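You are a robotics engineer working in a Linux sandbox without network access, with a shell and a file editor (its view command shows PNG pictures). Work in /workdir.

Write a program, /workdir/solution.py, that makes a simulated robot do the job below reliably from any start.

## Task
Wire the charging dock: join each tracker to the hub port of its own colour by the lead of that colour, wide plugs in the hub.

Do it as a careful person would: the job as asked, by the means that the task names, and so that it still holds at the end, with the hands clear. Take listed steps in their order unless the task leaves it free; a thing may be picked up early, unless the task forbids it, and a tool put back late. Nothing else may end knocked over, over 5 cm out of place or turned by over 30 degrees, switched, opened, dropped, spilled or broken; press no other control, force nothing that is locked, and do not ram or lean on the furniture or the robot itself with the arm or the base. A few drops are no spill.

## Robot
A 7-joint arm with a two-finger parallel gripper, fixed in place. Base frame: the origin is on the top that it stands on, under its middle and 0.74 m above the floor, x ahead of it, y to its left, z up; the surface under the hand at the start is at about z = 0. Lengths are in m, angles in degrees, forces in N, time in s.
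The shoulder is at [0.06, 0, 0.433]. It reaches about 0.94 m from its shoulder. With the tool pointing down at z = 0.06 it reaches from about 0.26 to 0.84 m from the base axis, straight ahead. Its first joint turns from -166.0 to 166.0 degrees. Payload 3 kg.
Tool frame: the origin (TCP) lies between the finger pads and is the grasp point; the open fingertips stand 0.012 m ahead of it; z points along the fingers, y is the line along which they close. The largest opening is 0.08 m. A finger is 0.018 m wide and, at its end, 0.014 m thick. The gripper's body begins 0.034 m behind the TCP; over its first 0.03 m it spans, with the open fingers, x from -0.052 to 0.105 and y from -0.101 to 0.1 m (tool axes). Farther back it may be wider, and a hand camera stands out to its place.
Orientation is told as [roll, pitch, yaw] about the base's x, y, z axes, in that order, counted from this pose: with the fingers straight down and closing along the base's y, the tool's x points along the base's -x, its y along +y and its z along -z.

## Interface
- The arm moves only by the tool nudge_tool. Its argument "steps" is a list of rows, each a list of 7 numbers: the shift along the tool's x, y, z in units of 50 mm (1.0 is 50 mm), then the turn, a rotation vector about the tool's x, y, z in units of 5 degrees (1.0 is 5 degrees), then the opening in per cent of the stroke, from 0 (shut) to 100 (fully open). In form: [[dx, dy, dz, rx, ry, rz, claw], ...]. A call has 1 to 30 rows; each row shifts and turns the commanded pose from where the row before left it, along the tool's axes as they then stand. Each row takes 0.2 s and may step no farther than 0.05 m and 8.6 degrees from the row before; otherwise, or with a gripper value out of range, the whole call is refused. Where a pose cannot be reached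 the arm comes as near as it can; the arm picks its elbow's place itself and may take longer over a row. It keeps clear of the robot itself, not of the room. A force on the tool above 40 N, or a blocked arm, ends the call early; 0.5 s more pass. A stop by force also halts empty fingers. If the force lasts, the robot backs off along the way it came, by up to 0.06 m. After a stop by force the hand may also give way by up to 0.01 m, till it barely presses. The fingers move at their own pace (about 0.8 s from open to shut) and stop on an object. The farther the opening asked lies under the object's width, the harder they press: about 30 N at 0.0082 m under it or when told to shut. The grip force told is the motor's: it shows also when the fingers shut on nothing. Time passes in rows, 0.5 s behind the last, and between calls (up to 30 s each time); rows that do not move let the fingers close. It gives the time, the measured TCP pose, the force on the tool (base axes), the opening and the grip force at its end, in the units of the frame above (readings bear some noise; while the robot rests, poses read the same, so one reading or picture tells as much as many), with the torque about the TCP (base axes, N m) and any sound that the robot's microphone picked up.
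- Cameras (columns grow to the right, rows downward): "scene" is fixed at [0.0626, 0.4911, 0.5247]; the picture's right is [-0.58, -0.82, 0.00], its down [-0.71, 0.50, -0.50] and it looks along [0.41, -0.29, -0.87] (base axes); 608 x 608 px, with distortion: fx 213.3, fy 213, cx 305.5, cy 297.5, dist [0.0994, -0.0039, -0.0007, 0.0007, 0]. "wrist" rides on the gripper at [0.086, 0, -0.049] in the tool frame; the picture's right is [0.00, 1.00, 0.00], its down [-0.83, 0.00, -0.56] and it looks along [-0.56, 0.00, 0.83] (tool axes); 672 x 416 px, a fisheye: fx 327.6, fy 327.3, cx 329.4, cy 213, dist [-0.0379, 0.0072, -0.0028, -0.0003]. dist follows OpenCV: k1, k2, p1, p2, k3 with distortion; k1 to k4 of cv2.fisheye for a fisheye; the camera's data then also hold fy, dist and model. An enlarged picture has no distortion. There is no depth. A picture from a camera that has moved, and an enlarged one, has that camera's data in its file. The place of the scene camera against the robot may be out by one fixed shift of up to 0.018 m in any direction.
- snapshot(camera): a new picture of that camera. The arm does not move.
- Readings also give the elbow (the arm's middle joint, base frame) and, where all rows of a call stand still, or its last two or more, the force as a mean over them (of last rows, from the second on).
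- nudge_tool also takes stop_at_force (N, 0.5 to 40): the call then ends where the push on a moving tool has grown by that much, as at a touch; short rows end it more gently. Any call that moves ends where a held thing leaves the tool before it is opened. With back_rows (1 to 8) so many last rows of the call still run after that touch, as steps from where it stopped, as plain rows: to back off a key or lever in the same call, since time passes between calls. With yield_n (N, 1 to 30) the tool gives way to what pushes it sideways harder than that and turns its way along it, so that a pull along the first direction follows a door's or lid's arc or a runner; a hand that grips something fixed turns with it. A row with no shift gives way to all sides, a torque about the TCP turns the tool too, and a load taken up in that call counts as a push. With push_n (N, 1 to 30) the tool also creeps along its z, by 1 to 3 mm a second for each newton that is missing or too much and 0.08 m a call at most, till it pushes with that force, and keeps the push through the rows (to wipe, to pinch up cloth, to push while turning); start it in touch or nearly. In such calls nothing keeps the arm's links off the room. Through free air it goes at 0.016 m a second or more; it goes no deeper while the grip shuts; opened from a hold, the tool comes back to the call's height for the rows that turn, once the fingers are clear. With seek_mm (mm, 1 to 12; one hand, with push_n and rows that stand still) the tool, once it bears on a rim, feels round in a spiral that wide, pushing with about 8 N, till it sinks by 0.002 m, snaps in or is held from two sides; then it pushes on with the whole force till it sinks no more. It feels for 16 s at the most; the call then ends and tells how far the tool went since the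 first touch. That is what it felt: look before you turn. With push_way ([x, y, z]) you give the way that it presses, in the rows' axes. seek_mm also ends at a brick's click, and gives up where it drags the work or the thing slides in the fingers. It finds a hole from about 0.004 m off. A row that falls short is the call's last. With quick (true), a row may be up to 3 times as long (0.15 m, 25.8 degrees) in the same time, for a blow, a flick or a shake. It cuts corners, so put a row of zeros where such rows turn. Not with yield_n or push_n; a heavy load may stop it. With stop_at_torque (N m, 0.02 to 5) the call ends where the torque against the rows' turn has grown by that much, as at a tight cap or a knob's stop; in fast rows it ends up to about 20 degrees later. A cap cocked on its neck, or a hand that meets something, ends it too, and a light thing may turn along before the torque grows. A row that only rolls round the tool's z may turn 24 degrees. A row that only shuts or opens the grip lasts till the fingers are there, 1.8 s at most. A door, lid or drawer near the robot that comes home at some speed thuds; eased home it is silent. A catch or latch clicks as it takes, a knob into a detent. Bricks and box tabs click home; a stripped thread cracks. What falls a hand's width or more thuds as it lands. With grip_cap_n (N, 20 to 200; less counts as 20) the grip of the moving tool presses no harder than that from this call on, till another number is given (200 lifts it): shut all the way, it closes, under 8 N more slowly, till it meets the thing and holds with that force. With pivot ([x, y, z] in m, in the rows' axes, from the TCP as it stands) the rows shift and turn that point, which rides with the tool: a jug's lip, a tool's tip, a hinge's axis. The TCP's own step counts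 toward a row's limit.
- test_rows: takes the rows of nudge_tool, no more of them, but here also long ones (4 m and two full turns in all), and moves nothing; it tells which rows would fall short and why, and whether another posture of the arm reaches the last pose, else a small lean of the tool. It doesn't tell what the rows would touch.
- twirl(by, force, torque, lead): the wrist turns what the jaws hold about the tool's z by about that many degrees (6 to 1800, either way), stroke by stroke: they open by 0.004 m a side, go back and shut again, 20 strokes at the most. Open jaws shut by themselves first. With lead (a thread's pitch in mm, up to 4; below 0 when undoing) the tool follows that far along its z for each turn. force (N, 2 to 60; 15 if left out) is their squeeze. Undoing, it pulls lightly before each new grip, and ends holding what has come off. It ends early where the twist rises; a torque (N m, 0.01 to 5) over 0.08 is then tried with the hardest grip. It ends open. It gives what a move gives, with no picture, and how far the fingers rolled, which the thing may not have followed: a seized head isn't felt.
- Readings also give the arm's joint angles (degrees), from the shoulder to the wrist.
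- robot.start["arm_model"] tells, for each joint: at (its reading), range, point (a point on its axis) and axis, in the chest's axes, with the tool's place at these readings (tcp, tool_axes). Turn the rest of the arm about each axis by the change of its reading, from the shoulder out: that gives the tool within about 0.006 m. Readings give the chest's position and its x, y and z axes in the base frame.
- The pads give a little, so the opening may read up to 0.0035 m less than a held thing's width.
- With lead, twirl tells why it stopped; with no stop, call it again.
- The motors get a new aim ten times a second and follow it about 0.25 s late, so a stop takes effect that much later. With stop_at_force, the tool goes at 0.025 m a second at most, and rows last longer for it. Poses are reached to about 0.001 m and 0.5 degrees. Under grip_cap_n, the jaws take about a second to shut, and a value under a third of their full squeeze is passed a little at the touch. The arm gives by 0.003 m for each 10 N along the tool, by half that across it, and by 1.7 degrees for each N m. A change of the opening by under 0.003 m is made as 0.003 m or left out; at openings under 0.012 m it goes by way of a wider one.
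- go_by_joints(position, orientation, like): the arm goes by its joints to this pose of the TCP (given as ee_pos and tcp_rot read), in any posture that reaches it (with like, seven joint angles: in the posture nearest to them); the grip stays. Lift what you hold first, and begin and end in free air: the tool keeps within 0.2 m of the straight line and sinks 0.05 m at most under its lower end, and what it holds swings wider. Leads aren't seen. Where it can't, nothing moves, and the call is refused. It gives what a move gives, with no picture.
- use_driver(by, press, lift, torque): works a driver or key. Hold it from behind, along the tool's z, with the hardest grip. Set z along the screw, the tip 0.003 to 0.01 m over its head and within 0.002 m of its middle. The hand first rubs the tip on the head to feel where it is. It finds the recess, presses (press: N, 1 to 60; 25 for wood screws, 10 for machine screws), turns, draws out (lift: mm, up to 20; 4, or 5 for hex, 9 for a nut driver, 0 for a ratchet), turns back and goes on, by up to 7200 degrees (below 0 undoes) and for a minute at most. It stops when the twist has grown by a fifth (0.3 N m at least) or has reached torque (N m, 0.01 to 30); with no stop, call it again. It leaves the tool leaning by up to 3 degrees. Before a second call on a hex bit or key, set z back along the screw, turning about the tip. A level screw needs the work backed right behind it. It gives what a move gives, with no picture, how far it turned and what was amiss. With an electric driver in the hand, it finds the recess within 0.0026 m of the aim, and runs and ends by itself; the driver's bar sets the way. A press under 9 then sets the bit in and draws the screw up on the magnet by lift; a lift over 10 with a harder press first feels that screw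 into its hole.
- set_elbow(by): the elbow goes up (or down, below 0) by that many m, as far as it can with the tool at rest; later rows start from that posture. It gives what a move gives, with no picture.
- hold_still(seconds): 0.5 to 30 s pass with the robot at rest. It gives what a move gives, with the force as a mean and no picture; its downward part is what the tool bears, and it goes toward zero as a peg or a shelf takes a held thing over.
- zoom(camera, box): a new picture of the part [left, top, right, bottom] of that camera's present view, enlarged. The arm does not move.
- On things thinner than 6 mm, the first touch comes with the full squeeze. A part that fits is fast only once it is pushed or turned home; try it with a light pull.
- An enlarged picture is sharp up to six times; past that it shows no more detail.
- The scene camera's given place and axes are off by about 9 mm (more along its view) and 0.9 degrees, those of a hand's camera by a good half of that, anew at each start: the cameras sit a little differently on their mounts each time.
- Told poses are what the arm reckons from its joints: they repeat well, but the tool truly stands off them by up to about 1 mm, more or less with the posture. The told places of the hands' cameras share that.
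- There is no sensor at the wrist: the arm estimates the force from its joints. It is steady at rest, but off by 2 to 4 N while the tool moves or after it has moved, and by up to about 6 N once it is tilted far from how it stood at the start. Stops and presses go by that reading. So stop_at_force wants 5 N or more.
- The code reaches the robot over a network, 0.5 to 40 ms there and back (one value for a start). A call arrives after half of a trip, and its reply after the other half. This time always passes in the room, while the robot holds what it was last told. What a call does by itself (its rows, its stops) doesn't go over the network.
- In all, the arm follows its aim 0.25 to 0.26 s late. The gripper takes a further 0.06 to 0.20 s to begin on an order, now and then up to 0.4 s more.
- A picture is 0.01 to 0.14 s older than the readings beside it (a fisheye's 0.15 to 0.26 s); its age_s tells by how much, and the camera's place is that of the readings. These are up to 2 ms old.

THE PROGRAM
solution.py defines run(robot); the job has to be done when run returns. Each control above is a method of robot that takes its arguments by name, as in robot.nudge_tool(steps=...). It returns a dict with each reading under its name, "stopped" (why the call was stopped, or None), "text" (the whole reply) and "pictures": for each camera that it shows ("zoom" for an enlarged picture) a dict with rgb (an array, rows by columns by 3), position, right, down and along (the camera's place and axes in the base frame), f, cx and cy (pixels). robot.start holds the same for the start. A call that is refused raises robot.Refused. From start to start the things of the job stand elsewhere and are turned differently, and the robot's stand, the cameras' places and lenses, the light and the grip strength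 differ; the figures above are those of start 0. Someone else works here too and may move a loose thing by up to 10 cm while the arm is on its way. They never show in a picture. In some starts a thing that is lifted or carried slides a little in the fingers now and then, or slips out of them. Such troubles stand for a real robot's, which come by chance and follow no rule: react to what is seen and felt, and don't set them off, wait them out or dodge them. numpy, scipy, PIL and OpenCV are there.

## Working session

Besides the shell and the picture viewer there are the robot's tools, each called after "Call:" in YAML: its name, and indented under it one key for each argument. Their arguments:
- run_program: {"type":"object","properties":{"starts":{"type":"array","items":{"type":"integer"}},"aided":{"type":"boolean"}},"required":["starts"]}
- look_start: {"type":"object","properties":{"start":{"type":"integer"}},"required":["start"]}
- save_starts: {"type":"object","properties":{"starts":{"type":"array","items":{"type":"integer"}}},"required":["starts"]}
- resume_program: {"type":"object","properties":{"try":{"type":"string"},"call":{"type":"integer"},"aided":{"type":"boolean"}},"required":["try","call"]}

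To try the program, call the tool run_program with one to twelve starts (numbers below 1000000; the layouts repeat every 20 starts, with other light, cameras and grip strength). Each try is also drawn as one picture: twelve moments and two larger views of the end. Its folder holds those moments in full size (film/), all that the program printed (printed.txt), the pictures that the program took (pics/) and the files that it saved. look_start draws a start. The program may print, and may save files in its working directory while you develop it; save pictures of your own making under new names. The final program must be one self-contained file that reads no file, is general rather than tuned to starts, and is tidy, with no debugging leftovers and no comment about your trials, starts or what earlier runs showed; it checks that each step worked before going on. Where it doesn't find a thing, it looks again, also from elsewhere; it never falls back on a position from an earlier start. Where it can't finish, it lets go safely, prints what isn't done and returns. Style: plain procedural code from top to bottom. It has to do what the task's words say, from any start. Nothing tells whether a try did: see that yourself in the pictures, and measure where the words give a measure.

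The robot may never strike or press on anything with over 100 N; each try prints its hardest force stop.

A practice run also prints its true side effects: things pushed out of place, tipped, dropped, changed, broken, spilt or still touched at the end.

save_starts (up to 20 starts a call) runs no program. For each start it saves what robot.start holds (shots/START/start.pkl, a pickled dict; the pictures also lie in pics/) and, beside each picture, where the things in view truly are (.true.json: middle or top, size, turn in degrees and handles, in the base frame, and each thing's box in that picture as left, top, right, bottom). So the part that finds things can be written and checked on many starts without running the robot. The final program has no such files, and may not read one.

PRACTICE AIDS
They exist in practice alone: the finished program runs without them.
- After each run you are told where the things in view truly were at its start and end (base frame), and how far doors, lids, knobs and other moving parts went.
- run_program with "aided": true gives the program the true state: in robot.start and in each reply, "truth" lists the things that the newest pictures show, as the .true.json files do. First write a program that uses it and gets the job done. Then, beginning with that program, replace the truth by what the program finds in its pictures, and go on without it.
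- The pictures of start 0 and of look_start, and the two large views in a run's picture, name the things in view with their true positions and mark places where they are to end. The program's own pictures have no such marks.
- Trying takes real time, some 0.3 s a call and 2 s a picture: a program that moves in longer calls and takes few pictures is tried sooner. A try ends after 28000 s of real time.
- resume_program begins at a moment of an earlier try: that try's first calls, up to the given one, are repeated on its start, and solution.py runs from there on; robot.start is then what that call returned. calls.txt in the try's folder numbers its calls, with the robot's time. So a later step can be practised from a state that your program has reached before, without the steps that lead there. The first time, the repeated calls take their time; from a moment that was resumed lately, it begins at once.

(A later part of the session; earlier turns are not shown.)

```bash
cd /workdir && sed -n 1,620p solution.py
```

```text
"""Wire the charging dock: each lead joins the hub port and the tracker of its colour.

The hand's camera is calibrated on the hub's labels, which also gives the dock's frame and the ports' colours. Then, plug by plug:
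look from above, choose a grip that spares the other leads, measure the plug in the hand, press it home, and look at its seat.
A plug that can't be gripped for its port is first moved to a free place. At the end every seat is looked at once more."""
import functools
import itertools

import cv2
import numpy as np
from scipy import ndimage
from scipy.optimize import least_squares, linear_sum_assignment
from scipy.spatial import ConvexHull
from scipy.spatial.transform import Rotation

UP = np.array([0.0, 0.0, 1.0])
COLOURS = ("red", "yellow", "green", "blue", "white")
HUES = {"red": 3.0, "yellow": 52.0, "green": 125.0, "blue": 217.0}

# The dock's build, in its own frame: x along it, y out of the ports' face, z up from the bench.
HUB_PITCH = 0.029
HUB_TOP = 0.0562
LABEL_WIDTH = 0.0222
TOP_LABEL_Y = (-0.0019, -0.0226)
FRONT_LABEL_Z = (0.0448, 0.0532)
PORT_Z = 0.034
RIMS = {"wide": (0.0139, 0.0063), "narrow": (0.0097, 0.0043)}
FIRST_TRACKER, TRACKER_PITCH = 0.118, 0.072

# The plugs' build: width and thickness of the body and of the metal tip, lengths from the body's middle, and where that rests.
BODY = {"wide": (0.0158, 0.009), "narrow": (0.0118, 0.009), "on edge": (0.009, 0.013)}
METAL = {"wide": (0.012, 0.0042), "narrow": (0.0083, 0.0023)}
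TIP = {"wide": 0.0225, "narrow": 0.020}
SHOULDER = -0.013
COLLAR_HOLD = SHOULDER - 0.0106
COLLAR_END = -0.0225
LYING_Z = 0.0045
SEATED_Y = 0.0147
CORD_LENGTH, CORD_STEP = 0.34, 0.004

# Held by more cord than this, a plug can only be dragged.
STIFF_CORD = 0.065

# Once the dock is measured, all places are told in its frame. WAY leads into the ports.
WAY = np.array([0.0, -1.0, 0.0])
WAY_YAW = -np.pi / 2
NOSE_UP = np.cross(WAY, UP)
CARRY_Z = 0.09
BENCH_EDGE = 0.245
EDGE_DIRECTIONS = 16
MAP_CORNER, MAP_CELL, MAP_SHAPE = np.array([-0.42, 0.0]), 0.001, (300, 840)

# How much it matters to catch a bit of a loose cord, of a plug, or of a cord that is plugged in.
LOOSE, THICK, TIED = 0.24, 0.48, 0.6
MOST_TRIES, MOST_RESEATS, MOST_STEPS = 40, 9, 240

# The robot's build: the corner of the plate that it stands on, and its hand in the tool frame.
PLATE_CORNER = np.array([0.156, 0.221, 0.101])
FINGERTIP = 0.012
CAMERA_AT = np.array([0.0855, 0.0, -0.0495])
FINGER_THICKNESS = 0.014
TOOL_DOWN = np.diag([-1.0, 1.0, -1.0])


def unit(v):
    return v / (np.linalg.norm(v, axis=-1, keepdims=True) + 1e-12)


def spin(rotvec):
    return Rotation.from_rotvec(rotvec).as_matrix()


def heading(angle):
    return np.array([np.cos(angle), np.sin(angle), 0.0])


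def angle_between(a, b):
    return np.degrees(np.linalg.norm(Rotation.from_matrix(a.T @ b).as_rotvec()))


# ---------------------------------------------------------------- cameras

def make_view(picture, mount=None):
    """A picture with its camera; mount holds the shift and the turn found by calibration."""
    view = dict(picture)
    view["told_axes"] = Rotation.from_matrix(np.array([picture[k] for k in ("right", "down", "along")]).T).as_matrix()
    return mounted(view, np.zeros(6) if mount is None else mount)


def mounted(view, mount):
    told = view["told_axes"]
    return dict(view, axes=told @ spin(mount[3:]), centre=view["position"] + told @ mount[:3], focal=view["f"])


def lens_radius(view, tangent):
    """Distance from the picture's middle, in focal lengths, of a ray that has this tangent."""
    k = view.get("dist")
    if k is None:
        return tangent
    if view["model"] == "fisheye":
        a = np.arctan(tangent)
        return a * np.polyval([k[3], k[2], k[1], k[0], 1.0], a * a)
    return tangent * np.polyval([k[1], k[0], 1.0], tangent * tangent)


def project(view, points):
    q = (points - view["centre"]) @ view["axes"]
    xy = q[..., :2] / np.maximum(q[..., 2:], 1e-3)
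    if view.get("dist") is not None:
        r = np.linalg.norm(xy, axis=-1, keepdims=True) + 1e-9
        xy = xy * lens_radius(view, r) / r
    return xy * view["focal"] + [view["cx"], view["cy"]]


def rays(view, pixels):
    xy = (np.asarray(pixels, float) - [view["cx"], view["cy"]]) / view["focal"]
    if view.get("dist") is not None:
        tangents = np.tan(np.linspace(0, 1.3 if view["model"] == "fisheye" else 1.15, 400))
        r = np.linalg.norm(xy, axis=-1, keepdims=True) + 1e-9
        xy = xy * np.interp(r, lens_radius(view, tangents), tangents) / r
    return np.concatenate([xy, np.ones_like(xy[..., :1])], -1) @ view["axes"].T


def on_level(view, pixels, z):
    d = rays(view, pixels)
    return view["centre"] + d * (z - view["centre"][2]) / np.minimum(d[..., 2:], -1e-3)


def in_picture(view, pixels, margin=4):
    rows, columns = view["rgb"].shape[:2]
    return (pixels.min(-1) > margin) & (pixels[..., 0] < columns - margin) & (pixels[..., 1] < rows - margin)


def sample(image, pixels):
    """The picture's values at pixels of any shape (..., 2)."""
    flat = pixels.reshape(-1, 2).astype(np.float32)
    padded = np.resize(flat, (len(flat) // 1024 + 1, 1024, 2))
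    values = cv2.remap(image, padded[..., 0], padded[..., 1], cv2.INTER_LINEAR, borderMode=cv2.BORDER_REPLICATE)
    return values.reshape(-1, *image.shape[2:])[:len(flat)].reshape(pixels.shape[:-1] + image.shape[2:])


def balanced(rgb):
    """The picture without its colour cast, as floats. What was burnt out stays white."""
    image = rgb.astype(np.float32)
    some = image[::6, ::6].reshape(-1, 3)
    top = some.max(1)
    grey = some[(top > 50) & (top < 250) & (some.min(1) > 0.65 * top)]
    if len(grey) > 50:
        cast = np.median(grey / grey.mean(1, keepdims=True), axis=0)
        image = np.minimum(image * (cast.max() / cast), 255)
    return image


def hue_and_strength(image):
    """The hue and saturation of a balanced picture. Yellow pales where red and green are both burnt out, so there it counts double."""
    hue, strength, value = cv2.split(cv2.cvtColor(image, cv2.COLOR_RGB2HSV))
    burnt = np.clip((image[..., :2].min(-1) - 240) / 12, 0, 1)
    return hue, np.maximum(strength, np.minimum(strength * (1 + burnt), 0.45)) * np.clip(value / 40, 0, 1)


def near_hue(hue, colour):
    return np.abs((hue - HUES[colour] + 180) % 360 - 180) < 24


# ---------------------------------------------------------------- the arm

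def tool_axes(way, tilt, roll=0.0):
    """Fingers leaning by tilt degrees from straight down toward the level direction way, camera ahead, rolled about way."""
    t = np.radians(tilt)
    x, z = way * np.cos(t) + UP * np.sin(t), way * np.sin(t) - UP * np.cos(t)
    return spin(way * np.radians(roll)) @ np.array([x, np.cross(z, x), z]).T


def bearing(axes):
    """How far the hand is turned from facing along WAY. The wrist's end stops lie near half a turn."""
    return np.arctan2(axes[0, 0], -axes[1, 0])


def tcp_of(tip, axes):
    """The TCP's place with the fingertips' middle at tip."""
    return tip - FINGERTIP * axes[:, 2]


def note(arm, reply):
    """Keep the readings of a reply, in the frame that the arm works in."""
    arm["reply"] = reply
    arm["pos"] = (np.array(reply["ee_pos"], float) - arm["origin"]) @ arm["frame"]
    arm["axes"] = arm["frame"].T @ Rotation.from_euler("xyz", reply["tcp_rot"], degrees=True).as_matrix() @ TOOL_DOWN
    arm["width"] = reply["gripper_width"]
    arm["popped"] |= "pop" in str(reply.get("heard", ""))
    arm["snapped"] |= "snap" in str(reply.get("heard", ""))
    if reply["stopped"] or "aim" not in arm:
        arm["aim"], arm["aim_axes"] = arm["pos"], arm["axes"]
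    return reply


def work_from(arm, origin, frame):
    """Leave the base frame for one with this origin and these axes."""
    arm["aim"], arm["aim_axes"] = (arm["aim"] - origin) @ frame, frame.T @ arm["aim_axes"]
    arm["origin"], arm["frame"] = origin, frame
    note(arm, arm["reply"])


def leg(pos=None, axes=None, opening=None, step=0.045, rows=1):
    """One stretch of a move; what is left out stays as it is."""
    return pos, axes, opening, step, rows


def rows_of(arm, legs, most_turn):
    """The rows that run these legs, and the commanded pose and opening after each."""
    rows, aims = [], []
    pos, axes, opening = arm["aim"], arm["aim_axes"], arm["opening"]
    for to, to_axes, to_opening, step, least in legs:
        to, to_axes = pos if to is None else to, axes if to_axes is None else to_axes
        opening = opening if to_opening is None else to_opening
        halfway = [((pos + to) / 2, tool_axes(WAY, 14))] if abs(bearing(to_axes) - bearing(axes)) > 3 else []
        for end, end_axes in halfway + [(to, to_axes)]:
            turn = Rotation.from_matrix(axes.T @ end_axes).as_rotvec()
            count = int(np.ceil(max(least, np.linalg.norm(end - pos) / step, np.degrees(np.linalg.norm(turn)) / most_turn)))
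            shift = (end - pos) / count
            for _ in range(count):
                rows.append(np.r_[axes.T @ shift / 0.05, np.degrees(turn) / count / 5, opening / 0.0008].tolist())
                pos, axes = pos + shift, axes @ spin(turn / count)
                aims.append((pos, axes, opening))
    return rows, aims


def in_reach(arm, *poses):
    """Whether the arm could pass through these poses in turn."""
    if any(abs(bearing(axes)) > 2.8 for _, axes in poses):
        return False
    rows, _ = rows_of(arm, [leg(pos, axes, step=1.0) for pos, axes in poses], 60)
    return "every row is in reach" in arm["robot"].test_rows(steps=rows)["text"]


def move(arm, *legs, **options):
    """Run the legs, in as few calls as may be. False where the arm was stopped or a call was refused."""
    rows, aims = rows_of(arm, legs, 8.3)
    for first in range(0, len(rows), 30):
        try:
            reply = arm["robot"].nudge_tool(steps=rows[first:first + 30], **options)
        except arm["robot"].Refused:
            return False
        arm["aim"], arm["aim_axes"], arm["opening"] = aims[min(first + 30, len(rows)) - 1]
        if note(arm, reply)["stopped"]:
            return False
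    return True


def fly(arm, *legs):
    """A move that ends in free air, where the measured pose has to agree with the commanded one."""
    done = move(arm, *legs)
    arrived = np.linalg.norm(arm["pos"] - arm["aim"]) < 0.004 and angle_between(arm["axes"], arm["aim_axes"]) < 2.5
    share = 0.6 if arrived else 1.0
    arm["aim"] = arm["aim"] + share * (arm["pos"] - arm["aim"])
    arm["aim_axes"] = arm["aim_axes"] @ spin(share * Rotation.from_matrix(arm["aim_axes"].T @ arm["axes"]).as_rotvec())
    return done and arrived


def above(pos, z=CARRY_Z):
    return np.array([pos[0], pos[1], z])


def rise(arm):
    """The legs, if any, that bring the hand straight up to where it may travel."""
    return [leg(above(arm["aim"]), step=0.025)] if arm["aim"][2] < CARRY_Z - 0.01 else []


def look(arm, size=None, middle=(330, 208)):
    """A picture from the hand: the whole of it, or a square of that size enlarged."""
    if size is None:
        picture = arm["robot"].snapshot(camera="wrist")["pictures"]["wrist"]
    else:
        left, top = int(np.clip(middle[0] - size / 2, 0, 672 - size)), int(np.clip(middle[1] - size / 2, 0, 416 - size))
        picture = arm["robot"].zoom(camera="wrist", box=[left, top, left + size, top + size])["pictures"]["zoom"]
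    view = make_view(picture, arm["mount"])
    return dict(view, centre=(view["centre"] - arm["origin"]) @ arm["frame"], axes=arm["frame"].T @ view["axes"],
                tool=arm["pos"], tool_axes=arm["axes"])


def camera_to(arm, place, way, tilt):
    """Bring the hand's camera to that place and let the arm come to rest, since a picture is older than its readings."""
    axes = tool_axes(way, tilt)
    return fly(arm, *rise(arm), leg(place - axes @ CAMERA_AT, axes), leg(rows=3))


# ---------------------------------------------------------------- the dock

def colour_patches(view):
    """Compact coloured patches, as if they lay level with the hub's top: (colour, middle, area)."""
    hue, strength = hue_and_strength(balanced(view["rgb"]))
    patches = []
    for colour in HUES:
        mask = near_hue(hue, colour) & (strength > 0.25) & (view["rgb"].max(2) > 50)
        for outline in cv2.findContours(mask.astype(np.uint8), cv2.RETR_EXTERNAL, cv2.CHAIN_APPROX_SIMPLE)[0]:
            if cv2.contourArea(outline) < 12:
                continue
            flat = (on_level(view, outline[:, 0], HUB_TOP)[:, :2] * 1000).astype(np.float32)
            middle, sides, _ = cv2.minAreaRect(flat)
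            area = cv2.contourArea(flat)
            if 13 < min(sides) and max(sides) < 52 and area > 0.6 * sides[0] * sides[1]:
                patches.append((colour, np.r_[np.array(middle) / 1000, HUB_TOP], area / 1e6))
    return patches


def find_hub(view):
    """The row of five labels on the hub's top: its middle, its direction and the colours along it."""
    patches = colour_patches(view)
    labels = [p for p in patches if 0.00022 < p[2] < 0.0008]
    best = None
    for row in itertools.product(*[[p for p in labels if p[0] == colour] for colour in HUES]):
        points = np.array([p[1] for p in row])
        if np.ptp(points, axis=0).max() > 5 * HUB_PITCH:
            continue
        along = np.linalg.svd(points - points.mean(0))[2][0]
        slots = np.round((points @ along - (points @ along).min()) / HUB_PITCH).astype(int)
        if len(set(slots)) < 4 or slots.max() > 4:
            continue
        first = (points - np.outer(slots * HUB_PITCH, along)).mean(0)
        misfit = np.abs(points - first - np.outer(slots * HUB_PITCH, along)).max()
        free = [s for s in range(slots.max() - 4, 5) if s not in slots]
        shades = [sample(view["rgb"], project(view, first + along * s * HUB_PITCH)).min() for s in free]
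        slots = np.r_[slots, free[int(np.argmax(shades))]]
        if misfit < 0.006 and (best is None or misfit < best[0]):
            best = (misfit, first + along * slots.mean() * HUB_PITCH, along, [COLOURS[i] for i in np.argsort(slots)])
    if best is None:
        return None
    _, middle, along, order = best
    # The trackers' discs stand behind the line of the labels, which tells the front from the back.
    out = np.cross(UP, along)
    behind = [(place - middle) @ out for _, place, area in patches
              if area > 0.0009 and 0.09 < abs((place - middle) @ along) < 0.3 and 0.006 < abs((place - middle) @ out) < 0.035]
    if not behind:
        return None
    if np.median(behind) > 0:
        along, order = -along, order[::-1]
    return {"middle": middle, "yaw": np.arctan2(along[1], along[0]), "order": order}


def hub_again(view, hub):
    """The hub's place anew, from three or more labels that agree on how far it stands from the known place. None without them."""
    labels = [((hub["order"].index(colour) - 2) * HUB_PITCH, place) for colour, place, area in colour_patches(view) if area < 0.0009]
    middles = [place - x * heading(hub["yaw"]) for x, place in labels]
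< truncated lines 344-370 >
...0, z0], [b, 0, z0], [b, 0, z1], [a, 0, z1]], False, False))
        outlines.append((rim_corners(x, "wide"), True, False))
    return outlines


def outline_marks(view, pose, outlines, reach):
    """Where the rectangles' sides show, within reach pixels: (points on the dock, pixels, normals).

    A bright label looks larger than it is, so only the shift that opposite sides share is counted."""
    corners = np.array([o[0] for o in outlines])
    sides = np.roll(corners, -1, 1) - corners
    local = (corners[:, :, None] + sides[:, :, None] * np.array([[0.25], [0.5], [0.75]])).reshape(-1, 3)
    thin, on_top = (np.repeat([o[i] for o in outlines], 12) for i in (1, 2))
    pixels = project(view, dock_points(pose, local))
    along = unit(project(view, dock_points(pose, local + np.repeat(sides.reshape(-1, 3), 3, 0) * 0.01)) - pixels)
    outward = pixels - project(view, dock_points(pose, np.repeat(corners.mean(1), 12, 0)))
    normals = along[:, ::-1] * [1, -1]
    half = (outward * normals).sum(1)
    normals *= np.sign(half)[:, None]
    steps = np.arange(-reach - 1, reach + 1.1, 0.25)
    probes = pixels[:, None, None] + normals[:, None, None] * steps[:, None, None] \
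        + along[:, None, None] * np.arange(-2, 3)[:, None]
    shade = sample(cv2.GaussianBlur(view["rgb"].max(2).astype(np.float32), (0, 0), 0.8), probes).mean(2)
    score = np.where(thin[:, None], 4 * shade[:, 4:-4] - 2 * (shade[:, 8:] + shade[:, :-8]), shade[:, :-8] - shade[:, 8:])
    steps, peak = steps[4:-4], score.argmax(1)
    weights = np.maximum(score - 0.6 * score.max(1)[:, None], 0) * (np.abs(steps - steps[peak][:, None]) < 2)
    shifts = (weights * steps).sum(1) / (weights.sum(1) + 1e-9)
    opposite = np.roll(np.arange(len(local)).reshape(-1, 4, 3), 2, 1)[..., ::-1].ravel()
    found = pixels + normals * (shifts - shifts[opposite])[:, None] / 2
    facing = unit(view["centre"] - dock_points(pose, local)) @ heading(pose[3] + np.pi / 2)
    good = (score.max(1) > 8) & (peak > 0) & (peak < len(steps) - 1) & in_picture(view, pixels, 8) \
        & (on_top | (facing > 0.4)) & (np.abs(half) > 2)
    good = good & good[opposite]
    return local[good], found[good], normals[good]


def fit_mount(views, marks, mount, pose):
    """The camera's mount and the dock's pose that agree best with the marks of all views."""
    def misfit(x):
        parts = [((project(mounted(view, x[:6]), dock_points(x[6:], local)) - found) * normals).sum(1)
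                 for view, (local, found, normals) in zip(views, marks)]
        return np.concatenate(parts + [x[:6] / 0.01])
    fit = least_squares(misfit, np.r_[mount, pose], loss="soft_l1", f_scale=0.5, x_scale=0.001, max_nfev=25)
    return fit.x[:6], fit.x[6:], np.median(np.abs(fit.fun))


def rim_offset(view, pose, x, kind):
    """How well a port's rim shows near its place on the face, and how far it stands off that place."""
    grid = np.stack(np.meshgrid(np.arange(-60, 61), np.arange(-45, 46)), -1) * 0.0002
    local = np.stack([x + grid[..., 0], 0 * grid[..., 0], PORT_Z + grid[..., 1]], -1)
    pixels = project(view, dock_points(pose, local))
    if not in_picture(view, pixels).all():
        return 0.0, np.zeros(3)
    face = sample(view["rgb"].min(2).astype(np.float32), pixels)
    w, h = np.array(RIMS[kind]) / 2
    edge = np.maximum(np.abs(grid[..., 0]) - w, np.abs(grid[..., 1]) - h)[15:-15, 15:-15]
    score = cv2.matchTemplate(face - cv2.GaussianBlur(face, (0, 0), 8),
                              np.exp(-(edge / 0.0005) ** 2).astype(np.float32), cv2.TM_CCOEFF_NORMED)
    row, column = ndimage.center_of_mass(np.maximum(score - 0.8 * score.max(), 0) + 1e-9)
    return float(score.max()), np.array([column - 15, 0, row - 15]) * 0.0002


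def disc_colours(view, pose, x):
    """How much the disc of the tracker at x looks like each colour, by its front part, which the plate never hides."""
    front = np.array([[x + a, b, HUB_TOP] for a in np.linspace(-0.006, 0.006, 9) for b in np.linspace(-0.016, -0.012, 5)])
    shade = sample(balanced(view["rgb"]), project(view, dock_points(pose, front))).mean(0)
    hue, strength = (layer[0, 0] for layer in hue_and_strength(shade[None, None]))
    return [min(strength, 0.4) * (2 * np.cos(np.radians(hue - own)) - 1) for own in HUES.values()] + [0.2 - min(strength, 0.4)]


def most_colourful(views):
    """The place within the arm's reach round which the pictures show most of all the leads' colours."""
    places = np.stack(np.meshgrid(*2 * [np.arange(-200, 201) * 0.004], 0.03), -1)[:, :, 0]
    shown = np.zeros((len(HUES), *places.shape[:2]), np.float32)
    for view in views:
        hue, strength = hue_and_strength(balanced(view["rgb"]))
        pixels = project(view, places)
        seen = in_picture(view, pixels) & (unit(places - view["centre"]) @ view["axes"][:, 2] > 0.45)
        shown += [sample(np.float32(near_hue(hue, colour) & (strength > 0.4)), pixels) * seen for colour in HUES]
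    scores = np.prod([np.minimum(cv2.GaussianBlur(layer, (0, 0), 20), 0.03) + 1e-4 for layer in shown], 0)
    reach = np.linalg.norm(places, axis=-1)
    return places.reshape(-1, 3)[np.argmax(scores * (reach > 0.35) * (reach < 0.62))]


def search_hub(arm, afresh):
    """The hub as the first pictures show it, else, or when asked afresh, from above the coloured things and round them."""
    views = [make_view(arm["robot"].start["pictures"][camera]) for camera in ("wrist", "scene")]
    hub = None if afresh else find_hub(views[0]) or find_hub(views[1])
    for count in range(7):
        if hub:
            break
        place = most_colourful(views)
        way = heading(np.arctan2(place[1], place[0]) - 2.4)
        camera_to(arm, above(place, 0.35) + 0.03 * min(count, 3) * heading(2.4 * count), way, 34)
        views.append(look(arm))
        hub = find_hub(views[-1]) or find_hub(look(arm, 416))
    return hub


def measure_dock(arm, hub):
    """Calibrate the hand's camera on the hub, take up the dock's frame and give each port's x. None where that fails."""
    views, marks = [], []
    for turn, slant, aside in ((-0.7, 30, 0), (0, -15, 0), (0.7, 35, 0), (0, 45, -0.06), (0, 45, 0.06)):
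        way = heading(hub["yaw"] - np.pi / 2 + turn)
        back = UP * np.cos(np.radians(slant)) - way * np.sin(np.radians(slant))
        camera_to(arm, hub["middle"] + heading(hub["yaw"]) * aside + 0.19 * back, way, max(14, slant + 16))
        view = look(arm, 400 if aside else 340, (330, 150))
        seen = hub_again(view, hub)
        if seen:
            hub = seen
            local = np.array([[x * HUB_PITCH, np.mean(TOP_LABEL_Y), HUB_TOP] for x in (-2, 0, 2)])
            pose = np.r_[hub["middle"] - dock_points(np.r_[0, 0, 0, hub["yaw"]], local[1]), hub["yaw"]]
            views.append(view)
            marks.append((np.repeat(local, 2, 0), np.repeat(project(view, dock_points(pose, local)), 2, 0),
                          np.tile(np.eye(2), (3, 1))))
    if len(views) < 4:
        return None
    outlines = hub_outlines()
    mount, pose, error = fit_mount(views, marks, np.zeros(6), pose)
    for reach, chosen in ((10, outlines[::3]), (7, outlines[::3]), (5, outlines[::3]), (3, outlines), (3, outlines)):
        marks = [outline_marks(mounted(view, mount), pose, chosen, reach) for view in views]
        mount, pose, error = fit_mount(views, marks, mount, pose)
    way = heading(pose[3] - np.pi / 2)
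    for x in (0.2, -0.2):
        camera_to(arm, dock_points(pose, [x, 0.12, 0.185]), way, 58)
        views.append(look(arm, 360, (330, 150)))
    places = [side * (FIRST_TRACKER + k * TRACKER_PITCH) for side in (-1, 1) for k in range(3)]
    scores = [rim_offset(mounted(views[-2 if x > 0 else -1], mount), pose, x, "narrow")[0] for x in places]
    if error > 0.7 or sorted(scores)[-5] < 0.4:
        return None
    places = [places[i] for i in np.argsort(scores)[-5:]]
    outlines += [(rim_corners(x, "narrow"), True, False) for x in places]
    for reach in (4, 3, 3):
        marks = [outline_marks(mounted(view, mount), pose, outlines, reach) for view in views]
        mount, pose, error = fit_mount(views, marks, mount, pose)
    matches = np.array([disc_colours(mounted(views[-2 if x > 0 else -1], mount), pose, x) for x in places])
    trackers, colours = linear_sum_assignment(-matches)
    if matches[trackers, colours].min() < -0.1:
        return None
    ports = {(colour, "wide"): (k - 2) * HUB_PITCH for k, colour in enumerate(hub["order"])}
    ports.update({(COLOURS[colour], "narrow"): places[tracker] for tracker, colour in zip(trackers, colours)})
    arm["mount"] = mount
    work_from(arm, pose[:3], spin(UP * pose[3]))
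    return ports


# ---------------------------------------------------------------- seeing plugs

def plug_frames(poses):
    """For poses (x, y, z, yaw) of a plug's body, or in the hand (x, y, z, yaw, pitch, roll): its axes ahead, aside and up, as rows."""
    turns = Rotation.from_euler("ZYX", poses[..., 3:] * (1, -1, 1) if poses.shape[-1] == 6 else poses[..., 3:] * (1, 0, 0))
    return np.swapaxes(turns.as_matrix(), -1, -2)


@functools.lru_cache(maxsize=None)
def plug_outline(width, thickness):
    """Points on the outline of a plug's body and collar, for each side that it is seen from, and their normals."""
    half, top = width / 2, thickness / 2 - 0.0008
    points = np.zeros((3, 3, 32, 3))
    for ahead, aside in itertools.product((-1, 0, 1), repeat=2):
        marks = []
        for side in (-1, 1):
            level = -top if side == aside else top
            marks += [(a, side * half, level) for a in np.linspace(-0.011, 0.011, 7)]
            marks += [(a, side * (0.0034 + (a - SHOULDER) / 9), 0) for a in (-0.016, -0.018, -0.020)]
            marks += [(SHOULDER, side * (half - b), -top if ahead < 0 else top) for b in (0.0014, 0.0018, 0.0022)]
            marks += [(-SHOULDER, side * b * half, 0.0005 if ahead > 0 else top) for b in (0.15, 0.4, 0.6)]
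        points[ahead + 1, aside + 1] = marks
    normals = [normal for side in (-1, 1) for normal in [(0, side, 0)] * 10 + [(-1, 0, 0)] * 3 + [(1, 0, 0)] * 3]
    return points, np.array(normals, float)


def plug_scores(view, evidence, outline, poses, gap):
    """How well the picture shows a plug at each pose, up to 1, by probes that gap inside and outside its outline."""
    frames = plug_frames(poses)
    toward = np.einsum("nij,nj->ni", frames, unit(view["centre"] - poses[:, :3]))
    facing = (toward[:, :2] > 0.1).astype(int) - (toward[:, :2] < -0.1) + 1
    points, normals = outline[0][facing[:, 0], facing[:, 1]], outline[1]
    probes = np.concatenate([points - normals * gap, points + normals * gap], 1)
    inner, outer = np.split(sample(evidence, project(view, probes @ frames + poses[:, None, :3])), 2, 1)
    return np.tanh(1.5 * np.maximum(inner - outer, -0.2)).mean(1) / np.tanh(1.5)


def softened(view, evidence, point, blur):
    """The part of the evidence round a point, blurred by that length, with the view that belongs to it."""
    scale = view["focal"] / ((point - view["centre"]) @ view["axes"][:, 2])
    shrink = max(1.0, blur * scale / 2)
    half = int(0.04 * scale / shrink)
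    corner = project(view, point) - half * shrink
    part = cv2.warpAffine(evidence, np.c_[np.eye(2) * shrink, corner], (2 * half, 2 * half),
                          flags=cv2.INTER_LINEAR | cv2.WARP_INVERSE_MAP, borderMode=cv2.BORDER_REPLICATE)
    part_view = dict(view, focal=view["focal"] / shrink, cx=(view["cx"] - corner[0]) / shrink, cy=(view["cy"] - corner[1]) / shrink)
    return part_view, cv2.GaussianBlur(part, (0, 0), max(0.3, blur * scale / shrink))


def narrow_down(ranked, middle, spread, stages, count):
    """A random search in a shrinking cloud. For each stage, ranked(stage, guesses) puts the best guesses first."""
    random = np.random.default_rng(0)
    for stage in stages:
        best = ranked(stage, random.multivariate_normal(middle, spread, count, method="eigh"))[:count // 10]
        middle, spread = best.mean(0), 0.3 * spread + np.cov(best.T)
    return middle


def fit_plug(view, evidence, outline, first, play):
    """The best pose near the first one, where play tells the likely error in x, y and yaw: (score, pose)."""
    steps = np.diag(np.insert(play, 2, 0))[[0, 1, 3]]
    soft = {gap: softened(view, evidence, first[:3], 0.5 * gap) for gap in (0.0012, 0.0006)}

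    def ranked(gap, guesses):
        return guesses[np.argsort(-plug_scores(*soft[gap], outline, first + guesses @ steps, gap))]

    pose = first + narrow_down(ranked, np.zeros(3), np.eye(3), np.repeat(list(soft), 2), 150) @ steps
    return float(plug_scores(view, evidence, outline, pose[None], 0.0008)[0]), pose


def lead_evidence(view, distance):
    """For each colour a picture that is 0 on the bench and about 1 on a lead of that colour at that distance.

    White is what is lighter than the bench round it, and what is burnt out is lighter than it shows.
    A small burnt-out patch within a yellow rim is the top of a yellow plug in glare."""
    scale = view["focal"] / distance
    image = cv2.GaussianBlur(balanced(view["rgb"]), (0, 0), 0.7)
    hue, strength = hue_and_strength(image)
    near = np.ones((int(0.0015 * scale) | 1,) * 2, np.uint8)
    patches = ndimage.label(cv2.dilate(np.uint8(near_hue(hue, "yellow") & (strength > 0.11)), near) == 0)[0]
    enclosed = (patches > 0) & (np.bincount(patches.ravel())[patches] < 0.0004 * scale ** 2)
    tops = (cv2.dilate(np.uint8(enclosed), near, iterations=2) > 0) & (image[..., :2].min(-1) > 248)
    hue[tops], strength[tops] = HUES["yellow"], 0.4
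    strength = np.maximum(strength - 0.08, 0)
    coloured = strength / np.maximum(cv2.dilate(strength, near), 0.25)
    evidence = {name: coloured * near_hue(hue, name) for name in HUES}
    weakest = cv2.GaussianBlur(np.float32(view["rgb"]), (0, 0), 0.7).min(2)
    evidence["light"] = np.log(weakest + 8) / 0.2
    light = np.log(weakest + 8) + 0.15 * np.clip((weakest - 240) / 13, 0, 1)
    size = max(8, int(len(light) / scale / 0.002))
    small, taken = (cv2.resize(a, (size, size), interpolation=cv2.INTER_AREA) for a in (light, coloured))
    bench = np.maximum(cv2.morphologyEx(small + 9 * (taken > 0.1).astype(np.float32), cv2.MORPH_OPEN, np.ones((13, 13), np.uint8)),
                       cv2.medianBlur((small * 40).astype(np.uint8), 21) / np.float32(40))
    lighter = np.maximum(light - cv2.resize(bench, light.shape[::-1]) - 0.03, 0) * (strength < 0.1)
    evidence["white"] = lighter / np.maximum(cv2.dilate(lighter, near), 0.13)
    return evidence


def white_cords(light, coloured, scale):
    """A picture that is about 1 on thin bright lines with darker, colourless bench on both sides."""
    shrink = min(1.0, 1 / (0.0006 * scale))
    small, taken = (cv2.resize(a, None, fx=shrink, fy=shrink, interpolation=cv2.INTER_AREA) for a in (light, coloured))
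    taken = 5 * np.clip(taken * 6 - 1, 0, 1)
    y, x = np.mgrid[-14:15, -14:15] / (scale * shrink)
    ridge = np.zeros_like(small)
```

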